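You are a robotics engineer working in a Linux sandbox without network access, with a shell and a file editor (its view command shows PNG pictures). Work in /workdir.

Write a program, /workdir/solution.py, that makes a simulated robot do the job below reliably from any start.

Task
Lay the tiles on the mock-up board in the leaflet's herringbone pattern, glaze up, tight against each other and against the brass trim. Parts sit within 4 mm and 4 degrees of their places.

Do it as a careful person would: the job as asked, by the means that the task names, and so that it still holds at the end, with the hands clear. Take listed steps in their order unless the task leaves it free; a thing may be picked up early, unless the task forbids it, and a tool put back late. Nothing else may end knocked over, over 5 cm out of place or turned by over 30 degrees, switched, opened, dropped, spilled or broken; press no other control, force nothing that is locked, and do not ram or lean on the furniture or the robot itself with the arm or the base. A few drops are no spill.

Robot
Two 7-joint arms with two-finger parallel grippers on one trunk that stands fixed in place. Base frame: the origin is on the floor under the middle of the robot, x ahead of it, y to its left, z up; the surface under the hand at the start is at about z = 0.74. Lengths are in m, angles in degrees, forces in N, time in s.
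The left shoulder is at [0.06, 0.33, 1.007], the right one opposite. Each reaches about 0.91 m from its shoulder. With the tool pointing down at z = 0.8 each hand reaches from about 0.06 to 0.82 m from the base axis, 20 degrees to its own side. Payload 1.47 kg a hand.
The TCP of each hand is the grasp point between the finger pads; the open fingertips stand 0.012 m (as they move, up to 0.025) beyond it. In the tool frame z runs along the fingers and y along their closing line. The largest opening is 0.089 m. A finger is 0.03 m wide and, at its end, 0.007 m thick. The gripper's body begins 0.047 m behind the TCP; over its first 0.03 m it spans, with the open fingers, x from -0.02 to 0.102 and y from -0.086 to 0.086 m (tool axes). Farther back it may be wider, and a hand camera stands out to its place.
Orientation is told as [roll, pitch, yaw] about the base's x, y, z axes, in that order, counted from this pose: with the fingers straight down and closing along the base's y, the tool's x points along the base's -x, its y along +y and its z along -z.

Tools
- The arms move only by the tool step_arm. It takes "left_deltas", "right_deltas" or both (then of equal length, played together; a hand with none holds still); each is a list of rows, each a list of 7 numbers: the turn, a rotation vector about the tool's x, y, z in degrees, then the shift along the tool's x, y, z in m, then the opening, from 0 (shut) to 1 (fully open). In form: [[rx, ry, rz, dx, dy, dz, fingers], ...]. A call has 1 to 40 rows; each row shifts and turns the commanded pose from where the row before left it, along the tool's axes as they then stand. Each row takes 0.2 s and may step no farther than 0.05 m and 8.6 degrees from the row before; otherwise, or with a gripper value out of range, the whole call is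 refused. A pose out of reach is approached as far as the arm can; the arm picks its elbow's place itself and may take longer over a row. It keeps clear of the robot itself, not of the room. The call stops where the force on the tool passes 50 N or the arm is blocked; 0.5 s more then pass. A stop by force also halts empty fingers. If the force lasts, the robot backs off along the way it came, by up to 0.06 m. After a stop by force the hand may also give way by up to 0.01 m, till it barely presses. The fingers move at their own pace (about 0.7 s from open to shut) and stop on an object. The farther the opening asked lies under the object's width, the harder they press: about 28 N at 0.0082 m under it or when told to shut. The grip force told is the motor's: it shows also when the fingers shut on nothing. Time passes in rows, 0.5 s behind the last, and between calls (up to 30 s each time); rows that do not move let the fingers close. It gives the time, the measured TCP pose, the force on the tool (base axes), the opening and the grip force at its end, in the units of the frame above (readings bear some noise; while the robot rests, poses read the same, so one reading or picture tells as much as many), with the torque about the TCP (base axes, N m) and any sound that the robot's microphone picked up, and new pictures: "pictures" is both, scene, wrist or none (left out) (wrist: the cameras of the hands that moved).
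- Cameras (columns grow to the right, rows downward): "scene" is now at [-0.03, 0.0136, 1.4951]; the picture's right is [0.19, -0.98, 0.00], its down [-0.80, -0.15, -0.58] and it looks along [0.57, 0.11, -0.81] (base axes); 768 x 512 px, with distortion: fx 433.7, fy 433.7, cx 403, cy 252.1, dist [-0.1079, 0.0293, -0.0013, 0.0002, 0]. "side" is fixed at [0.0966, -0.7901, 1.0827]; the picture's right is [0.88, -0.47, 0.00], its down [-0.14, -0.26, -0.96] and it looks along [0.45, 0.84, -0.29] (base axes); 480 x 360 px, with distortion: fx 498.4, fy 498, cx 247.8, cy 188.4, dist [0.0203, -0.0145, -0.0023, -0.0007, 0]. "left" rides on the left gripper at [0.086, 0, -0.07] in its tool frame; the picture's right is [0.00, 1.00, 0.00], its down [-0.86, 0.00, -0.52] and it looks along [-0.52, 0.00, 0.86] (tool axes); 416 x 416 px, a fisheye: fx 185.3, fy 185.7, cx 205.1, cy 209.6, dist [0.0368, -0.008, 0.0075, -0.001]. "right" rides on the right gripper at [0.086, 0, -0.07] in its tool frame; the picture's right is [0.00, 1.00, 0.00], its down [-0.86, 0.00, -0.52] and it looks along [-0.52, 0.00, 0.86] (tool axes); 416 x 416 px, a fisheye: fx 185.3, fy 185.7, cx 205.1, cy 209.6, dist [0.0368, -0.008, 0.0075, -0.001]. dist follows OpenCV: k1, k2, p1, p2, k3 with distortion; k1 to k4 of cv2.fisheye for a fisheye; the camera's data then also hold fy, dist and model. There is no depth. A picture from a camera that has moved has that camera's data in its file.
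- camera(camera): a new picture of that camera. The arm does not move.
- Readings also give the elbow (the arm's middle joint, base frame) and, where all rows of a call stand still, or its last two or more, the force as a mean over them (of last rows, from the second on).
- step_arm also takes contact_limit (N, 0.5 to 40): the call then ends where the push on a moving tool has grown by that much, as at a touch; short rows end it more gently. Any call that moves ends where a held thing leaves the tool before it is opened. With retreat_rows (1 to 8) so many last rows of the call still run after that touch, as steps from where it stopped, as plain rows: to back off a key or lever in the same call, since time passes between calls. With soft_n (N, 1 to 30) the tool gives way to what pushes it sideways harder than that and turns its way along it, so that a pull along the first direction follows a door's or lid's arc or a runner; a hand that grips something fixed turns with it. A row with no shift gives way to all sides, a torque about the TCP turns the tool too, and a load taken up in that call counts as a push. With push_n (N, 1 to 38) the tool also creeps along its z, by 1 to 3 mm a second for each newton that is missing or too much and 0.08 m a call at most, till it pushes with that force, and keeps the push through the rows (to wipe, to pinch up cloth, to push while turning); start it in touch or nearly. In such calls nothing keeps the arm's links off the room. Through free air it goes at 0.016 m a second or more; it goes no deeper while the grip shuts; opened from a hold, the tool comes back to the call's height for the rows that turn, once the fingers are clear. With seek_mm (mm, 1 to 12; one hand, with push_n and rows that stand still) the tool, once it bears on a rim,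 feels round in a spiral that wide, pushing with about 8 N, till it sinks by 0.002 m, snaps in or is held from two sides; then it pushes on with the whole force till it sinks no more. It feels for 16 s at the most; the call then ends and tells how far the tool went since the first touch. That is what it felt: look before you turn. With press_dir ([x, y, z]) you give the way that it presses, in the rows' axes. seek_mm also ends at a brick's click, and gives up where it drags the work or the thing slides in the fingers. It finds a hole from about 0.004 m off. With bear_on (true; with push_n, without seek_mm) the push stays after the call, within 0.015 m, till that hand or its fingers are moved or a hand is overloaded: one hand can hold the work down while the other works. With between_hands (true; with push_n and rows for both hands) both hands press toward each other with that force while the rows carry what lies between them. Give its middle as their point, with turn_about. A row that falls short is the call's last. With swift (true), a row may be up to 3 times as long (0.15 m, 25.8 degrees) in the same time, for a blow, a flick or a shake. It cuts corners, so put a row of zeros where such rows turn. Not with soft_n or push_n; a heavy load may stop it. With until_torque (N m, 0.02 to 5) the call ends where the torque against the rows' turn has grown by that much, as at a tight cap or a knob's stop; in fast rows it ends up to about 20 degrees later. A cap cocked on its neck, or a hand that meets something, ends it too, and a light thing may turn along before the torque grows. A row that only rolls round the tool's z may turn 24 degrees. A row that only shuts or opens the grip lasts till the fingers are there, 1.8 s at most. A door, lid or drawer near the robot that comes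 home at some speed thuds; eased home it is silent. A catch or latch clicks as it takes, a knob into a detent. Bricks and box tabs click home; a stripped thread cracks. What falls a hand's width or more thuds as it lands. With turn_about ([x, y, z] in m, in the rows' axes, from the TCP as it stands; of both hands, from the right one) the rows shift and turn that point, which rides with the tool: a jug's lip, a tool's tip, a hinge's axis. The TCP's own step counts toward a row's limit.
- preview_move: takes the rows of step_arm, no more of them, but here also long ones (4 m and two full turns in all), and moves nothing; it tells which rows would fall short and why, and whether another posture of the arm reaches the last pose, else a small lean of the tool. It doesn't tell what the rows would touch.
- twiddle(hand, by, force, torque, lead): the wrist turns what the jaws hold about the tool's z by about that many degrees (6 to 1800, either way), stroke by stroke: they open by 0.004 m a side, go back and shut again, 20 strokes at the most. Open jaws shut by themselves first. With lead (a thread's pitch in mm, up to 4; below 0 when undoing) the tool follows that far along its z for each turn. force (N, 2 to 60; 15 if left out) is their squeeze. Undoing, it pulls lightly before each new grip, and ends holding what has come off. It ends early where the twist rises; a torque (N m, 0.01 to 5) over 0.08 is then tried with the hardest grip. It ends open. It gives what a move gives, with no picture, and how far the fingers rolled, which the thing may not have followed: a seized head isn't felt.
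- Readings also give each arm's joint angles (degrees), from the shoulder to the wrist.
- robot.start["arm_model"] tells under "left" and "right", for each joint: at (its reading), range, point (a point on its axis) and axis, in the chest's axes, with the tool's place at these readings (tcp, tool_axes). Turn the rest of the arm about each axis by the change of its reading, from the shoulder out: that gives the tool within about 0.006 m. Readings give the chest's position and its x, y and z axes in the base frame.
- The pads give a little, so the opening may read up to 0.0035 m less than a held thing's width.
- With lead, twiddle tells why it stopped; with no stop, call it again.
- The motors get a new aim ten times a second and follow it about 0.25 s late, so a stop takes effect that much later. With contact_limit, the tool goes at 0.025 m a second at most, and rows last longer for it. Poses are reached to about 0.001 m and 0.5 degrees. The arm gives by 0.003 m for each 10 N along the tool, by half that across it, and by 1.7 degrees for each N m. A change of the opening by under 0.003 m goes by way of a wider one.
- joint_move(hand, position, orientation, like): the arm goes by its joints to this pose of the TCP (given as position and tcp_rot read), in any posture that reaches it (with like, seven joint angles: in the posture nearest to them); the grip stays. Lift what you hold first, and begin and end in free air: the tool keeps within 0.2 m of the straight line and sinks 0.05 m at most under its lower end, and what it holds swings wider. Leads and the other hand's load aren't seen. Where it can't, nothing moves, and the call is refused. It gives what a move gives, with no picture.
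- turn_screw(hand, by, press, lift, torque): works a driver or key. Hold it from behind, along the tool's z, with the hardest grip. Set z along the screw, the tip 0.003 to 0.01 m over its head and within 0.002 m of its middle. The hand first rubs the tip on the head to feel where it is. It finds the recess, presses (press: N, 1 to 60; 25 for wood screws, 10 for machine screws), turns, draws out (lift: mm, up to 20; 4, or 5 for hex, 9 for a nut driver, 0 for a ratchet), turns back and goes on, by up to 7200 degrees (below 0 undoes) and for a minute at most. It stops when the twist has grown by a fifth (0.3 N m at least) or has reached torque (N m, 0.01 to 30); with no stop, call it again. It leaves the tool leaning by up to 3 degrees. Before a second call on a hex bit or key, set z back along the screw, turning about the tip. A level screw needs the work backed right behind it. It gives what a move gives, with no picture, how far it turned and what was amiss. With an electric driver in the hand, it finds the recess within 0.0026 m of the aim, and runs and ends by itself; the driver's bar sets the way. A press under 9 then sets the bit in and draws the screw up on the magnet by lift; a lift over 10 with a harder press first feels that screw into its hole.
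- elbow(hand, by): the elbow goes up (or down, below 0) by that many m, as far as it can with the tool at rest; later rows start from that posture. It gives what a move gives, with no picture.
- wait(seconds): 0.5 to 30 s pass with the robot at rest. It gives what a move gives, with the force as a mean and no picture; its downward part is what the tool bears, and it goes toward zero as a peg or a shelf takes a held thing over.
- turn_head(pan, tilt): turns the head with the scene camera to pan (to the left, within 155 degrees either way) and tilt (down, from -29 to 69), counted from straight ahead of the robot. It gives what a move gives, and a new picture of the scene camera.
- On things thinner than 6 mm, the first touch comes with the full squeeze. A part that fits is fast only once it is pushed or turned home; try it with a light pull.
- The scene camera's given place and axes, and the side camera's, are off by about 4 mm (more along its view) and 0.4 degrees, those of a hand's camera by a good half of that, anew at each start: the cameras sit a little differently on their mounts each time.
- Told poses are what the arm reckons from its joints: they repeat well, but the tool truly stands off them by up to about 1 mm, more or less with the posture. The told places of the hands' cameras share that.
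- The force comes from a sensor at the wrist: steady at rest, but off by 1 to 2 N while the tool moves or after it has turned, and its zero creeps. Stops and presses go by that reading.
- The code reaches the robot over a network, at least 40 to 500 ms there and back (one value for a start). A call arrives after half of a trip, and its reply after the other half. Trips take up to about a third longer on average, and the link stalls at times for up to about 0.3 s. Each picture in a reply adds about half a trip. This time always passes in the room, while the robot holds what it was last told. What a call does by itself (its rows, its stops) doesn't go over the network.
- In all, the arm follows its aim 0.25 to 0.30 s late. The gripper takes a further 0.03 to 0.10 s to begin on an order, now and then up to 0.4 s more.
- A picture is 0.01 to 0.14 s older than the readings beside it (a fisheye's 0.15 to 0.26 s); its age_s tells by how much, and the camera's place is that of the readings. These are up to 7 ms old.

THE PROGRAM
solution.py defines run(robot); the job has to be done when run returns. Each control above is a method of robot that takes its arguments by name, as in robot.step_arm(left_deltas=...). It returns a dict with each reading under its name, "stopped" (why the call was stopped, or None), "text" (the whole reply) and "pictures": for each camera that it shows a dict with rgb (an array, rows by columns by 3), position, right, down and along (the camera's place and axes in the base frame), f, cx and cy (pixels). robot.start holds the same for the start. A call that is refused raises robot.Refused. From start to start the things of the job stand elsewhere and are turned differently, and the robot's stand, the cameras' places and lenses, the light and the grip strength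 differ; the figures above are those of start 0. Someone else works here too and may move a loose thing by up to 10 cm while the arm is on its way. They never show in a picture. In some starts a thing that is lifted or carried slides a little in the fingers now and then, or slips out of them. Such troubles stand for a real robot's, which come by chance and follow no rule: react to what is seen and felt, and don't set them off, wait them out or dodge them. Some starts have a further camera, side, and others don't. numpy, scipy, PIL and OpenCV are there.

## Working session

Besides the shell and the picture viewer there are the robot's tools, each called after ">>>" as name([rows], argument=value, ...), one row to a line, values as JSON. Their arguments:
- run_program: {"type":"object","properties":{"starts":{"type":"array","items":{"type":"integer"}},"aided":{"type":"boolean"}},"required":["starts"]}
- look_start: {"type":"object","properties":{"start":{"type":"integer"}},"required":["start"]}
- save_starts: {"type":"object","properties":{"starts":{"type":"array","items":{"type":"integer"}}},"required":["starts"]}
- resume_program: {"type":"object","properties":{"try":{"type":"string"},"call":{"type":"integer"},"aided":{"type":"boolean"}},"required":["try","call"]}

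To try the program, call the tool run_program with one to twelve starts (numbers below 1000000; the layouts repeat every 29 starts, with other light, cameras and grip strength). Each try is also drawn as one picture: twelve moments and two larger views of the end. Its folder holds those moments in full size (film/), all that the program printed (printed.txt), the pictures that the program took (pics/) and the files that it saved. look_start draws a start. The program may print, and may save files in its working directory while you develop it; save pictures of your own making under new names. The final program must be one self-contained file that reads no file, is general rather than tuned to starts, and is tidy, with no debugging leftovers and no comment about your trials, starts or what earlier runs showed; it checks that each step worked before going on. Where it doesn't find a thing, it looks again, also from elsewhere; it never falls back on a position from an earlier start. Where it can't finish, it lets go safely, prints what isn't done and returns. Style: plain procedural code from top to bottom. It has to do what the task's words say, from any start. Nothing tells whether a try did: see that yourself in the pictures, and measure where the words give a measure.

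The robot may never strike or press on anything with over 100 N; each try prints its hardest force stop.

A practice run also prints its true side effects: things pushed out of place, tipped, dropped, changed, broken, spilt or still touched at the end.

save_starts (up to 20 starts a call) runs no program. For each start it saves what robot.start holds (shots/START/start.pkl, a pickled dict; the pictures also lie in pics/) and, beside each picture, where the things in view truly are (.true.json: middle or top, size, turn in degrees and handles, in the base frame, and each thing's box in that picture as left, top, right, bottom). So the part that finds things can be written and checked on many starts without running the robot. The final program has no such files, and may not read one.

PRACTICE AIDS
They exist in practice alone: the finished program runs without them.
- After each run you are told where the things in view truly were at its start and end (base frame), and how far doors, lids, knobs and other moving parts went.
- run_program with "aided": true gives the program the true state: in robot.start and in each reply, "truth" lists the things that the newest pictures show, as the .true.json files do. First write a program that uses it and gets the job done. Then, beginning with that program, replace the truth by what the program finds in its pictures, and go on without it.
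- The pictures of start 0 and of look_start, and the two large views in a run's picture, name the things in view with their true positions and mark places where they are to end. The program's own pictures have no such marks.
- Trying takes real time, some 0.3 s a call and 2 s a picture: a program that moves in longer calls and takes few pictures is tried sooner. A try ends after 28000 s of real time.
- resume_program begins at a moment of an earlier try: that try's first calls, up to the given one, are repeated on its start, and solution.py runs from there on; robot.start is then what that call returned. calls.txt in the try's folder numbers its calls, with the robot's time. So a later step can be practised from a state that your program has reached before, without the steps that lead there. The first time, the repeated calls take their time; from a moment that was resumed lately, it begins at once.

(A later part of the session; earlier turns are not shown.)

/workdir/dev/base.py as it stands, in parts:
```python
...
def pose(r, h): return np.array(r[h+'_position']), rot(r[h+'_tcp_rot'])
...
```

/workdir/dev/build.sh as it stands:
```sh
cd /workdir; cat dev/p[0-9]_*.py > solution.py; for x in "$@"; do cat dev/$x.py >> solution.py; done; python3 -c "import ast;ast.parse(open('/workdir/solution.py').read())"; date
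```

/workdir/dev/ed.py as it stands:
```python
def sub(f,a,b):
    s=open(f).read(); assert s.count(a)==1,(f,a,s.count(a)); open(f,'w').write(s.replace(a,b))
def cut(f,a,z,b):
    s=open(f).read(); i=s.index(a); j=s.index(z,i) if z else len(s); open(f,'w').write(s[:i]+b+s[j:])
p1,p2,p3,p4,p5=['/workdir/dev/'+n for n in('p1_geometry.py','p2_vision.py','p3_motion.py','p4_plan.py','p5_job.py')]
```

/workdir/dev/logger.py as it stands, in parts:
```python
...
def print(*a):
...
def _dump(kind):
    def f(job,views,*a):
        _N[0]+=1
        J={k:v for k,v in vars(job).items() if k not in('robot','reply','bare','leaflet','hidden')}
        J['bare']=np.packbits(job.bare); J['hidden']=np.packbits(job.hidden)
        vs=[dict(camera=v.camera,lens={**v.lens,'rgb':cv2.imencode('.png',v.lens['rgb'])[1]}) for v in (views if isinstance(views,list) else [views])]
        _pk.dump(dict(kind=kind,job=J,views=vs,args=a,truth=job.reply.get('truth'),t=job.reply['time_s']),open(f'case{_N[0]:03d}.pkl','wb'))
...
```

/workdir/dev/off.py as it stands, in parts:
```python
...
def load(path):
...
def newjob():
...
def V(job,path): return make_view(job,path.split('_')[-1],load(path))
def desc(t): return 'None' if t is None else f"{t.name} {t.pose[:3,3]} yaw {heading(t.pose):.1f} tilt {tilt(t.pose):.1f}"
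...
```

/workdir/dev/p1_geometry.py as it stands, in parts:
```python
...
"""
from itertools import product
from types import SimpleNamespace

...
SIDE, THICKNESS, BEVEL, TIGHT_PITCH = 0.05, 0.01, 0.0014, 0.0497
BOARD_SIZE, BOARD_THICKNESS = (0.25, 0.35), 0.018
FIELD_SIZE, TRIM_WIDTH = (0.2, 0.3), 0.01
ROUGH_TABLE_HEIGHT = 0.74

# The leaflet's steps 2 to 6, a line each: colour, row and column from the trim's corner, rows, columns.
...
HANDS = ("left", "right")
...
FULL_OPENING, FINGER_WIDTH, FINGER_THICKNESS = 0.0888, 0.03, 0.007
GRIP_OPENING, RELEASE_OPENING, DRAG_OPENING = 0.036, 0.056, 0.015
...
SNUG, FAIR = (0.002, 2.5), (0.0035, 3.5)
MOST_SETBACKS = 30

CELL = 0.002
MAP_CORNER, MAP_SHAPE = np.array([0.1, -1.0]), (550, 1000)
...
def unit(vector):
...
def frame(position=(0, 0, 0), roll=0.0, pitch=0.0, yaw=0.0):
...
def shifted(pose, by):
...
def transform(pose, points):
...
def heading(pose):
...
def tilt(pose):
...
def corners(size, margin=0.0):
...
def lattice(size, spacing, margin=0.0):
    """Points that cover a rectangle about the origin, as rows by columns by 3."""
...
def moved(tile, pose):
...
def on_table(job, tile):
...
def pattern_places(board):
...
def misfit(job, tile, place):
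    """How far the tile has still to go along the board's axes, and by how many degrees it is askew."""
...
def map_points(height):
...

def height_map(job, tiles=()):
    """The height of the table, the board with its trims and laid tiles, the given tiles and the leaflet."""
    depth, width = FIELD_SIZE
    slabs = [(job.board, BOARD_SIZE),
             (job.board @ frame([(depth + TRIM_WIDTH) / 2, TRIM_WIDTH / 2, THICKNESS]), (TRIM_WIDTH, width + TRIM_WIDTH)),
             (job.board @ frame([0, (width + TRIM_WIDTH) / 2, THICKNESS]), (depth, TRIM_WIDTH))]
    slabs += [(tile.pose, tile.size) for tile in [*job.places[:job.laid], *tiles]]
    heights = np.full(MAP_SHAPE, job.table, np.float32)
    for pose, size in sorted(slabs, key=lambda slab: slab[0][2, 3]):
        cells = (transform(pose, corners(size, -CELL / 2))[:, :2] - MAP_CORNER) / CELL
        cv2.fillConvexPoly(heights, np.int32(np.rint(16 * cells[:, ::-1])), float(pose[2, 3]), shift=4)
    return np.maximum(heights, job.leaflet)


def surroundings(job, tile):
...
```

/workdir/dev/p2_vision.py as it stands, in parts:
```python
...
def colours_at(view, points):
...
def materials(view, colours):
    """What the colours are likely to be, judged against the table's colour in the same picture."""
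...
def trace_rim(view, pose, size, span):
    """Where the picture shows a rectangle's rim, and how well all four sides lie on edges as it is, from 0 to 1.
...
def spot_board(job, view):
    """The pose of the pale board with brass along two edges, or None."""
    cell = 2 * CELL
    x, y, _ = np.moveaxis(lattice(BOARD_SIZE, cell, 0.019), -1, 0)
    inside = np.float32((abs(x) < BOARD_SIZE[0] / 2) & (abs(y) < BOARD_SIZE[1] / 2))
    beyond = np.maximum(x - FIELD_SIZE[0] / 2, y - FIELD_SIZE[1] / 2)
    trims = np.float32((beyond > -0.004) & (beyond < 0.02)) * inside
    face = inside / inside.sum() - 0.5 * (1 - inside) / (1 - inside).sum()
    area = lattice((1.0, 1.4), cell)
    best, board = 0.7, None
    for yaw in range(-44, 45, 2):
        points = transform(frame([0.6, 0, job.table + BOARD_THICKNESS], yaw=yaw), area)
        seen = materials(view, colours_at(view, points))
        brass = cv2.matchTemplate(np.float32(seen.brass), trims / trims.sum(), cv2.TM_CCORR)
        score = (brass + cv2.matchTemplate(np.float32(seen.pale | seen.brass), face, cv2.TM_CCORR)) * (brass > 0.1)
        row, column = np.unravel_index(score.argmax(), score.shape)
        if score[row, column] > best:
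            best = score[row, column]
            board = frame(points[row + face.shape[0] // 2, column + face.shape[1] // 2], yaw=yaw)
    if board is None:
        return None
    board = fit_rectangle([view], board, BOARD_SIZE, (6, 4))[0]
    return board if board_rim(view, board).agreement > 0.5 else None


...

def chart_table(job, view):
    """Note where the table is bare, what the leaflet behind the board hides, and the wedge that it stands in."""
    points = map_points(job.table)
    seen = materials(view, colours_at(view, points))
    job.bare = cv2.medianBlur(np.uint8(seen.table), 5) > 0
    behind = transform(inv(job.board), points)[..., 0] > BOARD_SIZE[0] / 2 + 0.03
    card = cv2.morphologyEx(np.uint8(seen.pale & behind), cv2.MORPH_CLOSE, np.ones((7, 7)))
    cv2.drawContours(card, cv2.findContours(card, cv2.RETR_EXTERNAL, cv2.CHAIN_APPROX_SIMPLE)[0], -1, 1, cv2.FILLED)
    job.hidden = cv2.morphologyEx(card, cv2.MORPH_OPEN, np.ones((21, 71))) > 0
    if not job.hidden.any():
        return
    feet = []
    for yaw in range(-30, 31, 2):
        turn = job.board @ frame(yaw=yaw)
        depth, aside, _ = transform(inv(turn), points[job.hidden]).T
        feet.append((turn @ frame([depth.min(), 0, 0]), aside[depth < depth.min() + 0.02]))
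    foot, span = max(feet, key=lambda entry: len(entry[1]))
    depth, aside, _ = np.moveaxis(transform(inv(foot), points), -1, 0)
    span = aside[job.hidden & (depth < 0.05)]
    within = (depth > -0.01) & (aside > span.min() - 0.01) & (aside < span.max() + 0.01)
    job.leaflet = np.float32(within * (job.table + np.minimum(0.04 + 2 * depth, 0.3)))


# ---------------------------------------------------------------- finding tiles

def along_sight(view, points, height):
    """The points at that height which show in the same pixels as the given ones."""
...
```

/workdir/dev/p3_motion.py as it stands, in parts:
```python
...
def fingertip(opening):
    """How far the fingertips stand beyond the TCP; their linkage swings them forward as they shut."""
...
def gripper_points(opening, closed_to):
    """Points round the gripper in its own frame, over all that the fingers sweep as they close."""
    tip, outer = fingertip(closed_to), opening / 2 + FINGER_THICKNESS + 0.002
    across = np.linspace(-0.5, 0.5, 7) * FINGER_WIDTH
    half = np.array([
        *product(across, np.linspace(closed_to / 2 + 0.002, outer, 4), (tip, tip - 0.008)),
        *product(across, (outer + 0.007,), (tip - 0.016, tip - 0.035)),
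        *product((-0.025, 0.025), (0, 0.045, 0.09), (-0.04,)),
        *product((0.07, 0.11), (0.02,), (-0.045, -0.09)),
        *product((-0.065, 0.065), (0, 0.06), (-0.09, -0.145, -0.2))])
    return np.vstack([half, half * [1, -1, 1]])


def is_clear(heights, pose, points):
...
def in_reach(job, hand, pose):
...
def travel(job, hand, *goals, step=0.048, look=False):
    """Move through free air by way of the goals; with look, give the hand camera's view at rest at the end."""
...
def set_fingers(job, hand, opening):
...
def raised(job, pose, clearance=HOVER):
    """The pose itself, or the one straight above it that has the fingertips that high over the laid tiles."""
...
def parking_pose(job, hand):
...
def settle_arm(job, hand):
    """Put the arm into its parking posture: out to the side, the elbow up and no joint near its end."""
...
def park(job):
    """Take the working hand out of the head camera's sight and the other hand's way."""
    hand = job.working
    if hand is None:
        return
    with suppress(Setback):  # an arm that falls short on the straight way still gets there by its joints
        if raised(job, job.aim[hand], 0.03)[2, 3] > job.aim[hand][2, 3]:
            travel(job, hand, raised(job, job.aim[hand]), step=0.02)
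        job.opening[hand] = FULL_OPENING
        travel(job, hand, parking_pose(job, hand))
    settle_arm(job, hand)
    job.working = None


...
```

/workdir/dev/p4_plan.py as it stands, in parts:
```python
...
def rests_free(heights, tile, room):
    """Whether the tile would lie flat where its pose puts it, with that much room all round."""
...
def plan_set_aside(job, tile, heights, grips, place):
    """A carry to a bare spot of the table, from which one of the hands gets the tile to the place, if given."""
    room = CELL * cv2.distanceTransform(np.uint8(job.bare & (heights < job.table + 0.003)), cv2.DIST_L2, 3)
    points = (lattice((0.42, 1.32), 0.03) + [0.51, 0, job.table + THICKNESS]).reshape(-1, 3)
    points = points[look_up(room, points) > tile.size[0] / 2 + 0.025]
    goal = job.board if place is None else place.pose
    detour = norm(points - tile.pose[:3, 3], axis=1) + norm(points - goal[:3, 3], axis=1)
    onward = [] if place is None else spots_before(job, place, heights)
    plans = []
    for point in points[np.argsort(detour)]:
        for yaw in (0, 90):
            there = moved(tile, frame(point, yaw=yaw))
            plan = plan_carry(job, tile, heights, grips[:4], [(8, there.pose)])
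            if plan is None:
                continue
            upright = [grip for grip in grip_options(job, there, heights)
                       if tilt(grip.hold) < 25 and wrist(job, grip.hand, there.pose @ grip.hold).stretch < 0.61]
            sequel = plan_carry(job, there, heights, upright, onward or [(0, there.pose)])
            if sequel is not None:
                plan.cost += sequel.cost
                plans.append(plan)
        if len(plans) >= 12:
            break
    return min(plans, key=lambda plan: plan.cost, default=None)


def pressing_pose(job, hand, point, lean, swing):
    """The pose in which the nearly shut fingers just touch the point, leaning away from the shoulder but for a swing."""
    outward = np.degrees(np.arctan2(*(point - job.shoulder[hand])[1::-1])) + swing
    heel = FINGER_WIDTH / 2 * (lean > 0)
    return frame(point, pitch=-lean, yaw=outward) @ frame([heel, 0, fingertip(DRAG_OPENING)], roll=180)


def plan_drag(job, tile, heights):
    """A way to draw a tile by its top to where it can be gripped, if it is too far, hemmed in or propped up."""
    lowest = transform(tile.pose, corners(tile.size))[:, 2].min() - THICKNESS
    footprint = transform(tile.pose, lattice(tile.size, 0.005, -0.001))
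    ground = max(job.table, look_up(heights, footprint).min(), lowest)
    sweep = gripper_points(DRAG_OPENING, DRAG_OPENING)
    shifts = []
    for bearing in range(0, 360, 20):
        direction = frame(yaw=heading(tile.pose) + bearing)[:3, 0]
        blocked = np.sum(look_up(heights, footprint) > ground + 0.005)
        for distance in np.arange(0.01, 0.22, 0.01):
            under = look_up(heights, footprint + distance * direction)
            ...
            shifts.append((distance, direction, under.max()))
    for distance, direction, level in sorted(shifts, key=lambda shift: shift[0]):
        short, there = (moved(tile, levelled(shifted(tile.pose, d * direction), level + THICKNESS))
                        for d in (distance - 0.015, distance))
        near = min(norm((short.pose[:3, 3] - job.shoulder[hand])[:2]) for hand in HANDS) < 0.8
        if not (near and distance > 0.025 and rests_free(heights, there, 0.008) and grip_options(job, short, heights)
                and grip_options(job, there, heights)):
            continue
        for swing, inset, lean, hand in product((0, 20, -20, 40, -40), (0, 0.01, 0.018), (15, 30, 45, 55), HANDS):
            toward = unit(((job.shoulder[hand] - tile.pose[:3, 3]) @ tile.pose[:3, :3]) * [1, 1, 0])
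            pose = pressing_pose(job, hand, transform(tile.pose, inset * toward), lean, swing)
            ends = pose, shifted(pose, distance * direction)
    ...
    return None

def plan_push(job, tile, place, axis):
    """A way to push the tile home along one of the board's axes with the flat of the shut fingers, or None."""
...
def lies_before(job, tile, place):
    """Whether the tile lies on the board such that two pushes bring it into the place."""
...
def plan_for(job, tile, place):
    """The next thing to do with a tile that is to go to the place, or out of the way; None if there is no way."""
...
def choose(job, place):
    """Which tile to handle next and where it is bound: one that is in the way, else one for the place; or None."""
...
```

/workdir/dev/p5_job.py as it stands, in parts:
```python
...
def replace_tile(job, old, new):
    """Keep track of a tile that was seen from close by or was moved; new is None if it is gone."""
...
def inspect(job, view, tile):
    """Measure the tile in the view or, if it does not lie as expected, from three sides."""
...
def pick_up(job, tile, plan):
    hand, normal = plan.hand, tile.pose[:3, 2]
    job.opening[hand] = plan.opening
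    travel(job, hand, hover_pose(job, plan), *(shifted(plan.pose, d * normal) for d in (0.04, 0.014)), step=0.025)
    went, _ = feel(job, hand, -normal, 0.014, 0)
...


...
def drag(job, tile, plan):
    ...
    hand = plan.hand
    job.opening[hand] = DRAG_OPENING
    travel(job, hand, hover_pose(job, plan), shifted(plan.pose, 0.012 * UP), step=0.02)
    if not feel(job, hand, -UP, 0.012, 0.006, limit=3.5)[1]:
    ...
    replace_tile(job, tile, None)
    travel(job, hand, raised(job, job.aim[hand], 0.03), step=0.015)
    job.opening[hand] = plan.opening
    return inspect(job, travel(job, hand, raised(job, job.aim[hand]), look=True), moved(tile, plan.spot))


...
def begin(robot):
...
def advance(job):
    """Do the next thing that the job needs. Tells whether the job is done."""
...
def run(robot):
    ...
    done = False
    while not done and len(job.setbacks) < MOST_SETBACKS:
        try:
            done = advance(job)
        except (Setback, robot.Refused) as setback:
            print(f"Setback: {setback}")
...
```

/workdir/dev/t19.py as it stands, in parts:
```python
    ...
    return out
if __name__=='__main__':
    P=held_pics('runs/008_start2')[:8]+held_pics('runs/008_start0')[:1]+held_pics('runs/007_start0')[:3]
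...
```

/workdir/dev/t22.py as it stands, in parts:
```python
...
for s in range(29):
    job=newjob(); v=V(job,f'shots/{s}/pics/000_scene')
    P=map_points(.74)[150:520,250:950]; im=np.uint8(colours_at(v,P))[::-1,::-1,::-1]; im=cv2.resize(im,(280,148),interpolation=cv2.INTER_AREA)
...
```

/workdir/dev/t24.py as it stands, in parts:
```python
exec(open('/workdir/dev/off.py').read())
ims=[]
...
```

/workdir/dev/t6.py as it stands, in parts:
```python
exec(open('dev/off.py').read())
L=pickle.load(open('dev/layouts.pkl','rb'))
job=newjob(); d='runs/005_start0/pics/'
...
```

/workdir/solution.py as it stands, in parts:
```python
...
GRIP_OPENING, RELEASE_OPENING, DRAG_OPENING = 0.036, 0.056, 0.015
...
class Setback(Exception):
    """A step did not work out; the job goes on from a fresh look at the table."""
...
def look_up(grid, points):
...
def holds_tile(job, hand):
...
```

View /workdir/pics/z.png

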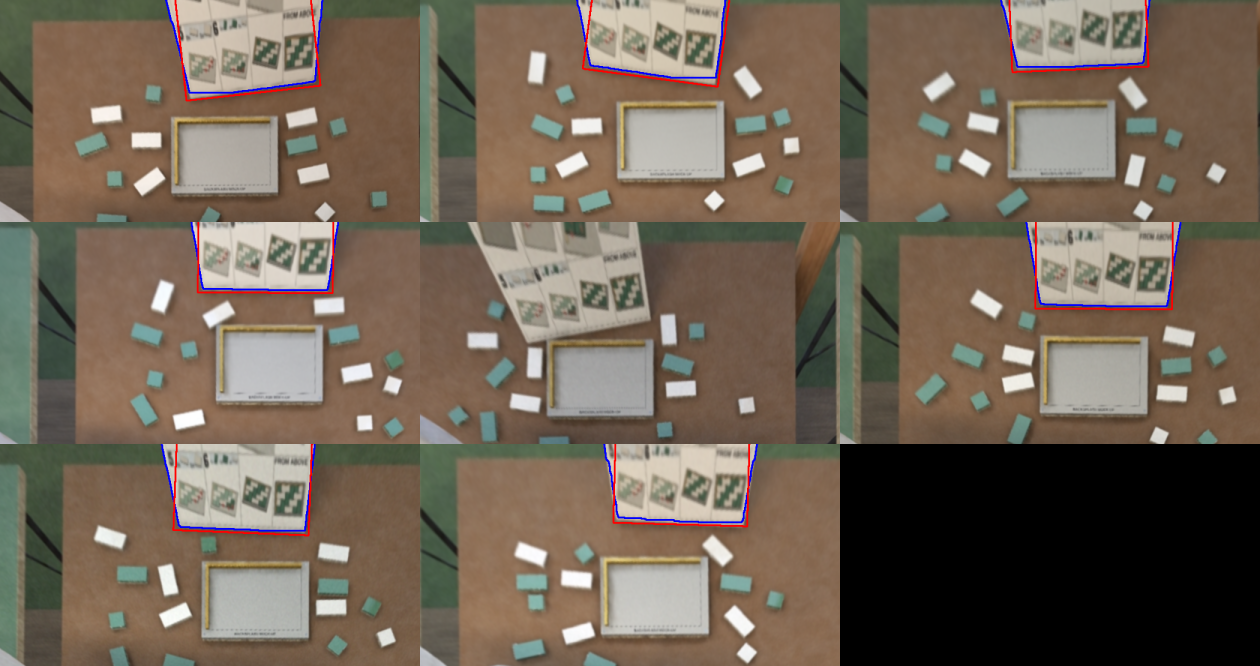

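```bash
cd /workdir; python3 - <<'E'
exec(open('dev/ed.py').read())
sub(p1,"from itertools import product\n","from contextlib import suppress\nfrom itertools import product\n")
sub(p1,"ROUGH_TABLE_HEIGHT = 0.74\n","LEAFLET_SIZE, LEAFLET_SLOPE = (0.3, 0.42), 60\nROUGH_TABLE_HEIGHT = 0.74\n")
sub(p1,'''def height_map(''','''def paint(grid, outline, value):
    cells = (outline[:, :2] - MAP_CORNER) / CELL
    return cv2.fillConvexPoly(grid, np.int32(np.rint(16 * cells[:, ::-1])), float(value), shift=4)


def height_map(''')
cut(p1,"        cells = (transform(pose, corners(size, -CELL / 2))","    return np.maximum(heights","        paint(heights, transform(pose, corners(size, -CELL / 2)), pose[2, 3])\n")
cut(p2,"def chart_table(","# ---------------------------------------------------------------- finding tiles",'''def chart_table(job, view):
    """Note where the table is bare, what the leaflet behind the board hides, and the wedge that it fills."""
    points = map_points(job.table)
    job.bare = cv2.medianBlur(np.uint8(materials(view, colours_at(view, points)).table), 5) > 0
    card = frame(pitch=-LEAFLET_SLOPE) @ frame([LEAFLET_SIZE[0] / 2, 0, 0])
    probes = lattice(LEAFLET_SIZE, 0.02, 0.01)[:8].reshape(-1, 3)
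    beyond = np.max(abs(probes[:, :2]) - np.divide(LEAFLET_SIZE, 2), axis=1)
    probes, outside = probes[beyond > -0.02], beyond[beyond > -0.02] > 0
    feet = transform(job.board, lattice((0.3, 0.6), 0.01) + [0.27, 0, -BOARD_THICKNESS]).reshape(-1, 1, 3)
    best, foot = 0.6, None
    for yaw in heading(job.board) + np.arange(-24, 25, 3):
        seen = materials(view, colours_at(view, feet + transform(frame(yaw=yaw) @ card, probes)))
        score = seen.table[:, outside].mean(axis=1) + (0.5 * seen.pale - seen.table)[:, ~outside].mean(axis=1)
        if score.max() > best:
            best, foot = score.max(), frame(feet[score.argmax(), 0], yaw=yaw)
    if foot is not None:
        outline = along_sight(view, transform(foot @ card, corners(LEAFLET_SIZE)), job.table)
        job.hidden = paint(np.zeros(MAP_SHAPE, np.uint8), outline, 1) > 0
        depth, aside, _ = np.moveaxis(transform(inv(foot), points), -1, 0)
        within = (depth > -0.015) & (abs(aside) < LEAFLET_SIZE[1] / 2 + 0.02)
        job.leaflet = np.float32(within * (job.table + np.minimum(0.04 + 2 * depth, 0.3)))


''')
sub('dev/logger.py',"    def f(job,views,*a):\n","    def f(job,views,*a):\n        if kind=='confirm_tile' and trace_rim(views,a[0].pose,a[0].face,3).agreement>0.75: return\n")
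E
cat > dev/t7.py <<'E'
exec(open('dev/off.py').read())
L=pickle.load(open('dev/layouts.pkl','rb'))
def setup(s):
    job=newjob(); b,T=L[s]; job.board=frame([b[0],round(b[1]/.05)*.05,.758]); job.places=pattern_places(job.board)
    v=V(job,f'shots/{s}/pics/000_scene'); t=time.time(); chart_table(job,v); job.t=time.time()-t
    im=np.uint8(colours_at(v,map_points(.74)))[:,:,::-1].copy()
    for m,c in((job.hidden,(255,0,0)),(job.leaflet>0,(0,0,255))): cv2.drawContours(im,cv2.findContours(np.uint8(m),0,1)[0],-1,c,3)
    P=map_points(.74)-job.board[:3,3]; job.bare=(P[...,0]>-.4)&(P[...,0]<.45)&(abs(P[...,1])<.6)&~job.hidden
    job.loose=list(map(truetile,T))
    return job,cv2.resize(im[150:520,250:950][::-1,::-1],(280,148),interpolation=cv2.INTER_AREA)
def sim(job,verbose=True,s=''):
    out=[]; tm=0
    for it in range(40):
        if job.laid==15: break
        job.working=None; job.aim={h:parking_pose(job,h) for h in HANDS}; place=job.places[job.laid]
        t=time.time(); c=choose(job,place); tm=max(tm,time.time()-t)
        if c is None: out.append('STUCK'); break
        tile,goal=c; plan=plan_for(job,tile,goal); job.working=plan.hand
        tile=replace_tile(job,tile,moved(tile,plan.spot)); tag=plan.hand[0]+(f'{tilt(plan.pose):.0f}' if tilt(plan.pose)>1 else '')
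        if lies_before(job,tile,goal):
            job.aim[plan.hand]=plan.spot@plan.hold; gap=misfit(job,tile,place)[0]; tag+='+'*round(gap[:2].sum()/.015-2)
            for axis in np.argsort(-gap[:2]):
                p=plan_push(job,tile,place,axis)
                if p is None: tag+='NOPUSH'; continue
                if p.hand!=job.working or tilt(p.pose)>1: tag+=f'/{p.hand[0]}{"xy"[axis]}{tilt(p.pose):.0f}'
                job.working=p.hand; job.aim[p.hand]=p.pose; gap[axis]=0
                tile = replace_tile(job, tile, moved(tile, shifted(place.pose, -job.board[:3, :2] @ gap[:2])))
            replace_tile(job,tile,None); job.laid+=1; out.append(tag)
        else: out.append(('(drag ' if plan.action is drag else '(via ' if goal else '(ASIDE ')+tag+')')
    if verbose or job.laid<15 or 'NOPUSH' in ''.join(out): print(s,job.laid,' '.join(o for o in out if '(' in o or 'NO' in o or 'ST' in o),f'{tm:.1f}s',flush=True)
if __name__=='__main__':
    ims=[]
    for s in range(29):
        job,im=setup(s); ims.append(im); sim(job,True,s)
    print(job.t); ims.append(ims[0]*0)
    cv2.imwrite('pics/z.png',np.vstack([np.hstack(ims[i:i+5]) for i in range(0,30,5)]))
E
time python3 dev/t7.py
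```

```text
0 15 (drag l15) 0.1s
1 15  0.1s
2 12 (ASIDE l20) STUCK 0.4s
3 15 (drag l30) 0.2s
4 12 STUCK 0.3s
5 15 (drag r30) 0.1s
6 13 (drag l15) STUCK 0.6s
7 15  0.1s
8 15 (drag l30) 0.1s
9 15  0.1s
10 15  0.1s
11 15  0.1s
12 15 (drag r30) (drag l15) 0.1s
13 15  0.1s
14 15 (drag l30) 0.1s
15 15 (drag l30) 0.1s
16 15 (drag r15) 0.1s
17 15  0.1s
18 15 (drag l45) 0.1s
19 15 (drag l15) (drag l55) 0.2s
20 15  0.1s
21 15 (drag l30) 0.1s
22 15 (drag r30) 0.1s
23 15 (drag l30) (drag l30) 0.1s
24 15 (drag l15) (drag l45) 0.5s
25 15 (drag l30) (drag l15) 0.1s
26 15 (drag l30) (drag r30) 0.2s
27 15 (drag l15) 0.1s
28 12 (drag r45) (ASIDE l) (ASIDE l) (ASIDE l) (ASIDE l) (ASIDE l) (ASIDE l) (ASIDE l) (ASIDE l) (ASIDE l) (ASIDE l) (ASIDE l) (ASIDE l) (ASIDE l) (ASIDE l) (ASIDE l) (ASIDE l) (ASIDE l) (ASIDE l) (ASIDE l) (ASIDE l) (ASIDE l) (ASIDE l) (ASIDE l) (ASIDE l) (ASIDE l) (ASIDE l) (ASIDE l) 0.2s
0.31168389320373535
real	0m53.419s
user	0m53.182s
sys	0m0.900s
```

View /workdir/pics/z.png

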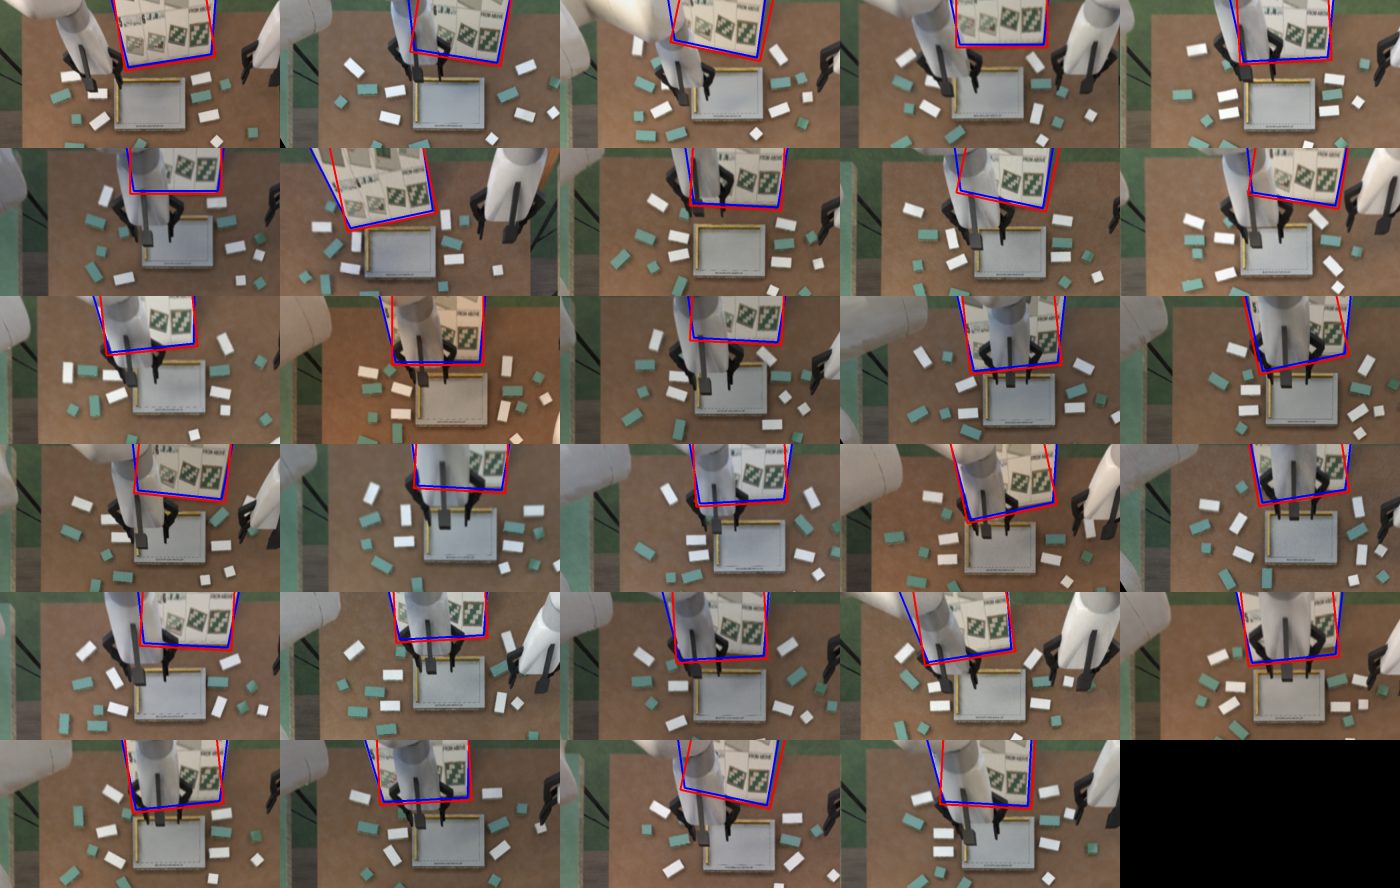

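```bash
cd /workdir; python3 - <<'E'
exec(open('dev/ed.py').read())
cut(p4,"def pressing_pose(","def plan_drag(",'''def pressing_options(job, tile, heights):
    """Hands and poses in which the nearly shut fingers, leaning outward, just touch the tile's top; best first."""
    sweep = gripper_points(DRAG_OPENING, DRAG_OPENING)
    ends = (0,) if tile.size[0] == SIDE else (0, SIDE / 2, -SIDE / 2)
    options = []
    for hand, end, inset in product(HANDS, ends, (0, 0.01, 0.018)):
        outward = tile.pose[:3, 3] - job.shoulder[hand]
        point = transform(tile.pose, [end, 0, 0] - inset * unit(outward @ tile.pose[:3, :3] * [1, 1, 0]))
        for lean, swing, turn in product((15, 30, 45, 55), (0, 20, -20, 40, -40), (0, 90, -90)):
            pose = (frame(point, pitch=-lean, yaw=np.degrees(np.arctan2(outward[1], outward[0])) + swing)
                    @ frame([FINGER_WIDTH / 2, 0, fingertip(DRAG_OPENING)], roll=180, yaw=turn))
            if in_reach(job, hand, pose) and is_clear(heights, pose, sweep):
                cost = lean / 30 + 100 * inset + 200 * abs(end) + abs(swing) / 15 + abs(turn) / 20
                options.append((cost + 3 * (job.working not in (None, hand)), hand, pose))
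    return [option[1:] for option in sorted(options, key=lambda option: option[0])]


''')
cut(p4,"        for swing, inset, lean, hand in product(","    return None\n\n\ndef plan_push",'''        for hand, pose in presses:
            stations = [shifted(pose, share * distance * direction) for share in (0.33, 0.67, 1)]
            if all(in_reach(job, hand, station) and is_clear(heights, station, sweep) for station in stations):
                return SimpleNamespace(action=drag, hand=hand, pose=pose, opening=0.07, shift=distance * direction,
                                       spot=there.pose, cost=30 + 10 * distance)
''')
sub(p4,'''    lowest = transform(tile.pose, corners(tile.size))[:, 2].min() - THICKNESS
''','''    presses = pressing_options(job, tile, heights)
    if not presses:
        return None
    lowest = transform(tile.pose, corners(tile.size))[:, 2].min() - THICKNESS
''')
E
cat > dev/t25.py <<'E'
__name__='x'
exec(open('dev/t7.py').read())
for s in (2,4,6,28):
    job,im=setup(s); sim(job,True,s)
    for t in job.loose:
        if t.name==job.places[job.laid].name: print(desc(t),len(pressing_options(job,t,surroundings(job,t))), job.board[:2,3])
E
python3 dev/t25.py
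```

```text
2 15 (drag l45) 0.1s
4 15 (drag l55) 0.2s
6 13 (drag l15) STUCK 0.3s
green half tile [0.847 0.649 0.75 ] yaw 69.0 tilt 0.0 1 [0.602 0.3  ]
28 12 (drag r45) (ASIDE l) (ASIDE l) (ASIDE l) (ASIDE l) (ASIDE l) (ASIDE l) (ASIDE l) (ASIDE l) (ASIDE l) (ASIDE l) (ASIDE l) (ASIDE l) (ASIDE l) (ASIDE l) (ASIDE l) (ASIDE l) (ASIDE l) (ASIDE l) (ASIDE l) (ASIDE l) (ASIDE l) (ASIDE l) (ASIDE l) (ASIDE l) (ASIDE l) (ASIDE l) (ASIDE l) 0.3s
white tile [0.828 0.471 0.75 ] yaw 105.0 tilt 0.0 120 [0.6099 0.1   ]
```

```bash
cd /workdir; cat > dev/probe.py <<'E'

def run(robot):
    job=begin(robot); settle_arm(job,'left')
    c=robot.start['pictures']['side']; p=np.array(c['position'])+0.5*unit(np.array(c['along'])*[1,1,0]); p[2]=0.96
    az=np.degrees(np.arctan2(c['along'][1],c['along'][0]))
    for yaw,ops in((az,(FULL_OPENING,0.05,0.015,0)),(az-90,(0.015,))):
        pose=frame(p,yaw=yaw)@frame(pitch=180); travel(job,'right',pose)
        for o in ops:
            set_fingers(job,'right',o); r=robot.camera(camera='side'); pic=r['pictures']['side']
            told=frame(pic['position']); told[:3,:3]=np.column_stack([pic['right'],pic['down'],pic['along']])
            v=SimpleNamespace(lens=pic,told=told,mount=np.eye(4),image=np.float32(pic['rgb']))
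            g=lattice((.3,.26),.001); P=transform(frame(p,yaw=az),np.stack([0*g[...,0],-g[...,1],.11-g[...,0]],-1))
            im=np.uint8(colours_at(v,P))[:,:,::-1].copy(); im[::20,::2]=(0,255,255); im[::2,10::20]=(0,255,255); im[260]=(0,0,255); im[:,130]=(0,0,255)
            cv2.imwrite(f'prof_{int(az-yaw)}_{int(o*1000):02d}.png',im)
E
bash dev/build.sh probe
```

```text
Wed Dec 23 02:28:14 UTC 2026
```

>>> run_program(starts=[0], aided=true)

```text
start 0: the program ran to its end; ended at 25 s after 13 calls; force stops 0; side effects: none; picture: runs/010_start0/film.png
truly, at the start (base frame, m): green half tile middle [0.707, -0.225, 0.745], turned 16.0 degrees; white backsplash tile middle [0.668, 0.411, 0.745], turned -90.0 degrees; white backsplash tile middle [0.738, -0.105, 0.745], turned -78.0 degrees; white half tile middle [0.361, -0.058, 0.745], turned -110.0 degrees; green half tile middle [0.823, 0.387, 0.745], turned -97.0 degrees; green backsplash tile middle [0.397, 0.528, 0.745], turned -94.0 degrees; green backsplash tile middle [0.648, -0.105, 0.745], turned 101.0 degrees; green backsplash tile middle [0.391, 0.21, 0.745], turned 149.0 degrees; green half tile middle [0.541, 0.518, 0.745], turned -89.0 degrees; white half tile middle [0.425, -0.181, 0.745], turned -45.0 degrees; white backsplash tile middle [0.553, -0.143, 0.745], turned -78.0 degrees; white backsplash tile middle [0.755, 0.545, 0.745], turned -84.0 degrees; white backsplash tile middle [0.53, 0.401, 0.745], turned -54.0 degrees; green half tile middle [0.467, -0.36, 0.745], turned -87.0 degrees; green backsplash tile middle [0.656, 0.596, 0.745], turned -69.0 degrees
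truly, at the end (base frame, m): green half tile middle [0.707, -0.225, 0.745], turned 16.0 degrees; white backsplash tile middle [0.668, 0.411, 0.745], turned -90.0 degrees; white backsplash tile middle [0.738, -0.105, 0.745], turned -78.0 degrees; white half tile middle [0.361, -0.058, 0.745], turned -110.0 degrees; green half tile middle [0.823, 0.387, 0.745], turned -97.0 degrees; green backsplash tile middle [0.397, 0.528, 0.745], turned -94.0 degrees; green backsplash tile middle [0.648, -0.105, 0.745], turned 101.0 degrees; green backsplash tile middle [0.391, 0.21, 0.745], turned 149.0 degrees; green half tile middle [0.541, 0.518, 0.745], turned -89.0 degrees; white half tile middle [0.425, -0.181, 0.745], turned -45.0 degrees; white backsplash tile middle [0.553, -0.143, 0.745], turned -78.0 degrees; white backsplash tile middle [0.755, 0.545, 0.745], turned -84.0 degrees; white backsplash tile middle [0.53, 0.401, 0.745], turned -54.0 degrees; green half tile middle [0.467, -0.36, 0.745], turned -87.0 degrees; green backsplash tile middle [0.656, 0.596, 0.745], turned -69.0 degrees
```

```bash
cd /workdir; python3 -c "
import cv2,glob,numpy as np
F=sorted(glob.glob('runs/010_start0/prof*.png'));print(F)
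cv2.imwrite('pics/z.png',cv2.resize(np.hstack([cv2.imread(f) for f in F]),None,fx=1.4,fy=1.4))"; bash dev/build.sh
```

```text
['runs/010_start0/prof_0_00.png', 'runs/010_start0/prof_0_15.png', 'runs/010_start0/prof_0_50.png', 'runs/010_start0/prof_0_88.png', 'runs/010_start0/prof_90_15.png']
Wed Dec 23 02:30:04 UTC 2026
```

View /workdir/pics/z.png

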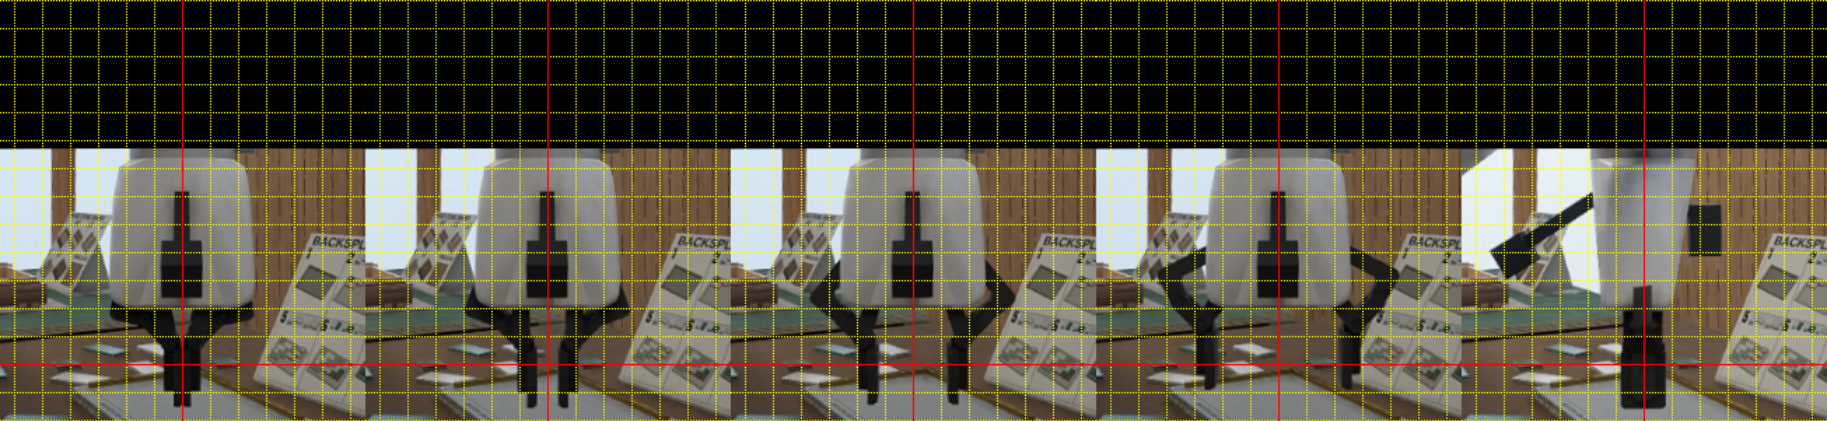

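```bash
cd /workdir; python3 - <<'E'
exec(open('dev/ed.py').read())
cut(p3,"        *product((-0.025, 0.025), (0, 0.045, 0.09)","    return np.vstack([half",'''        *product((-0.01, 0.01), (0.056 + 0.4 * opening,), (-0.035, -0.06)),
        *product((-0.03, 0.03), (0, 0.053), (-0.043,)),
        *product((-0.06, 0.07, 0.112), (0.02,), (-0.06, -0.1)),
        *product((-0.045, 0.045), (0, 0.053), (-0.09, -0.145, -0.2))])
''')
sub(p4,"pose=pose, opening=0.07, shift=distance * direction,\n                                       spot","pose=pose, opening=DRAG_OPENING,\n                                       shift=distance * direction, spot")
sub(p5,"    job.opening[hand] = DRAG_OPENING\n","    job.opening[hand] = plan.opening\n")
sub(p5,'''    travel(job, hand, raised(job, job.aim[hand], 0.03), step=0.015)
    job.opening[hand] = plan.opening
    return inspect(job, travel(job, hand, raised(job, job.aim[hand]), look=True), moved(tile, plan.spot))
''','''    return inspect(job, travel(job, hand, raised(job, job.aim[hand]), step=0.02, look=True), moved(tile, plan.spot))
''')
sub(p3,"        job.opening[hand] = FULL_OPENING\n        travel(job, hand, parking_pose","        travel(job, hand, parking_pose")
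sub(p4,'''    goal = job.board if place is None else place.pose
''','''    if place is None and on_table(job, tile):
        points = points[(norm(points - tile.pose[:3, 3], axis=1) > 0.15) & (points[:, 0] < 0.6)]
    goal = job.board if place is None else place.pose
''')
sub(p1,"MOST_SETBACKS = 30","MOST_STEPS = 60")
sub(p5,'''    while not done and len(job.setbacks) < MOST_SETBACKS:
        try:
            done = advance(job)
''','''    for _ in range(MOST_STEPS):
        try:
            done = done or advance(job)
''')
E
python3 dev/t25.py
cat > dev/t26.py <<'E'
__name__='x'
exec(open('dev/t7.py').read())
import copy
rng=np.random.default_rng(int(sys.argv[1]))
for s in range(29):
    job0,im=setup(s)
    for k in range(4):
        job=copy.deepcopy(job0); job.leaflet=np.roll(job.leaflet,rng.integers(-6,7,2),(0,1)); job.leaflet[:20]=0
        d=[*rng.normal(0,.004,2),0]; job.loose=[moved(t,shifted(t.pose,d)) for t in job.loose]
        for i in rng.permutation(15)[:5*(k>1)]:
            t=job.loose[i]; a=rng.uniform(0,360); n=moved(t,shifted(t.pose,frame(yaw=a)[:3,0]*rng.uniform(.04,.1))@frame(yaw=rng.uniform(-15,15)))
            if rests_free(surroundings(job,t),n,0.01): job.loose[i]=n
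        sim(job,False,f'{s}/{k}')
        for t in job.loose:
            if t.name==job.places[job.laid].name: print('   ',desc(t),len(pressing_options(job,t,surroundings(job,t))), job.board[:2,3],'%.3f'%min(norm((t.pose[:3,3]-h)[:2]) for h in job.shoulder.values()))
E
(python3 dev/t26.py 0 > /tmp/a0 & python3 dev/t26.py 1 > /tmp/a1; wait); cut -c1-200 /tmp/a0 /tmp/a1
```

```text
2 15 (drag l45) 0.1s
4 15 (drag l55) 0.3s
6 15 (drag l30) (drag l55) 0.2s
28 15 (drag r45) (ASIDE l) (drag l15) 0.4s
2/3 12 STUCK 0.1s
    white tile [0.9457 0.5094 0.75  ] yaw -175.9 tilt 0.0 0 [0.6547 0.05  ] 0.904
4/3 12 (ASIDE l30) STUCK 0.1s
    white tile [0.9238 0.4597 0.75  ] yaw -82.0 tilt 0.0 0 [0.602 0.1  ] 0.873
2/3 12 STUCK 0.1s
    white tile [0.9337 0.5514 0.75  ] yaw 171.5 tilt 0.0 0 [0.6547 0.05  ] 0.901
12/2 12 (drag r30) STUCK 0.2s
    white tile [0.9696 0.4047 0.75  ] yaw 178.0 tilt 0.0 0 [0.659 0.05 ] 0.913
19/2 13 (drag l30) STUCK 0.2s
    green half tile [0.9659 0.2715 0.75  ] yaw 38.2 tilt 0.0 0 [0.6581 0.    ] 0.908
24/3 13 (drag l45) STUCK 0.3s
    green half tile [0.93   0.3258 0.75  ] yaw 101.6 tilt 0.0 2 [0.606 0.05 ] 0.870
26/3 12 (drag l30) STUCK 0.2s
    white tile [ 0.9184 -0.1517  0.75  ] yaw 98.5 tilt 0.0 0 [0.62 0.05] 0.877
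28/2 12 (ASIDE l) (drag l15) STUCK 0.5s
    white tile [ 0.906  -0.1602  0.75  ] yaw -87.8 tilt 0.0 24 [0.6099 0.1   ] 0.863
```

```bash
cd /workdir; cat > dev/inject.py <<'E'

_play0=play; _pick0=pick_up; _H=[None]; _D=[0]; _R=[None]
def pick_up(job,tile,plan):
    _pick0(job,tile,plan); _H[0]=(tile,plan)
def play(job,hand,poses,**o):
    if _H[0] is not None:
        (tile,plan),_H[0]=_H[0],None
        if _R[0] is None: _R[0]=np.random.default_rng(int(abs(job.board[0,3])*1e7))
        h=height_map(job,job.loose)
        K=[k for k,p in enumerate(poses) if k>1 and np.ptp(look_up(h,transform(p@inv(plan.hold),lattice(tile.size,.005,-.003))))>.004]
        if K and _D[0]<7 and _R[0].random()<0.4:
            k=_R[0].choice(K); _D[0]+=1
            _play0(job,hand,poses[:k+1]); set_fingers(job,hand,0.058); set_fingers(job,hand,GRIP_OPENING)
            print('[] INJECTED DROP')
            if not holds_tile(job,hand): raise Setback('injected')
            return _play0(job,hand,poses[k:],**o)
    return _play0(job,hand,poses,**o)
E
bash dev/build.sh logger inject; python3 -m pyflakes solution.py 2>&1 | head
```

```text
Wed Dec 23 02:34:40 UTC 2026
python3.13: No module named pyflakes
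```

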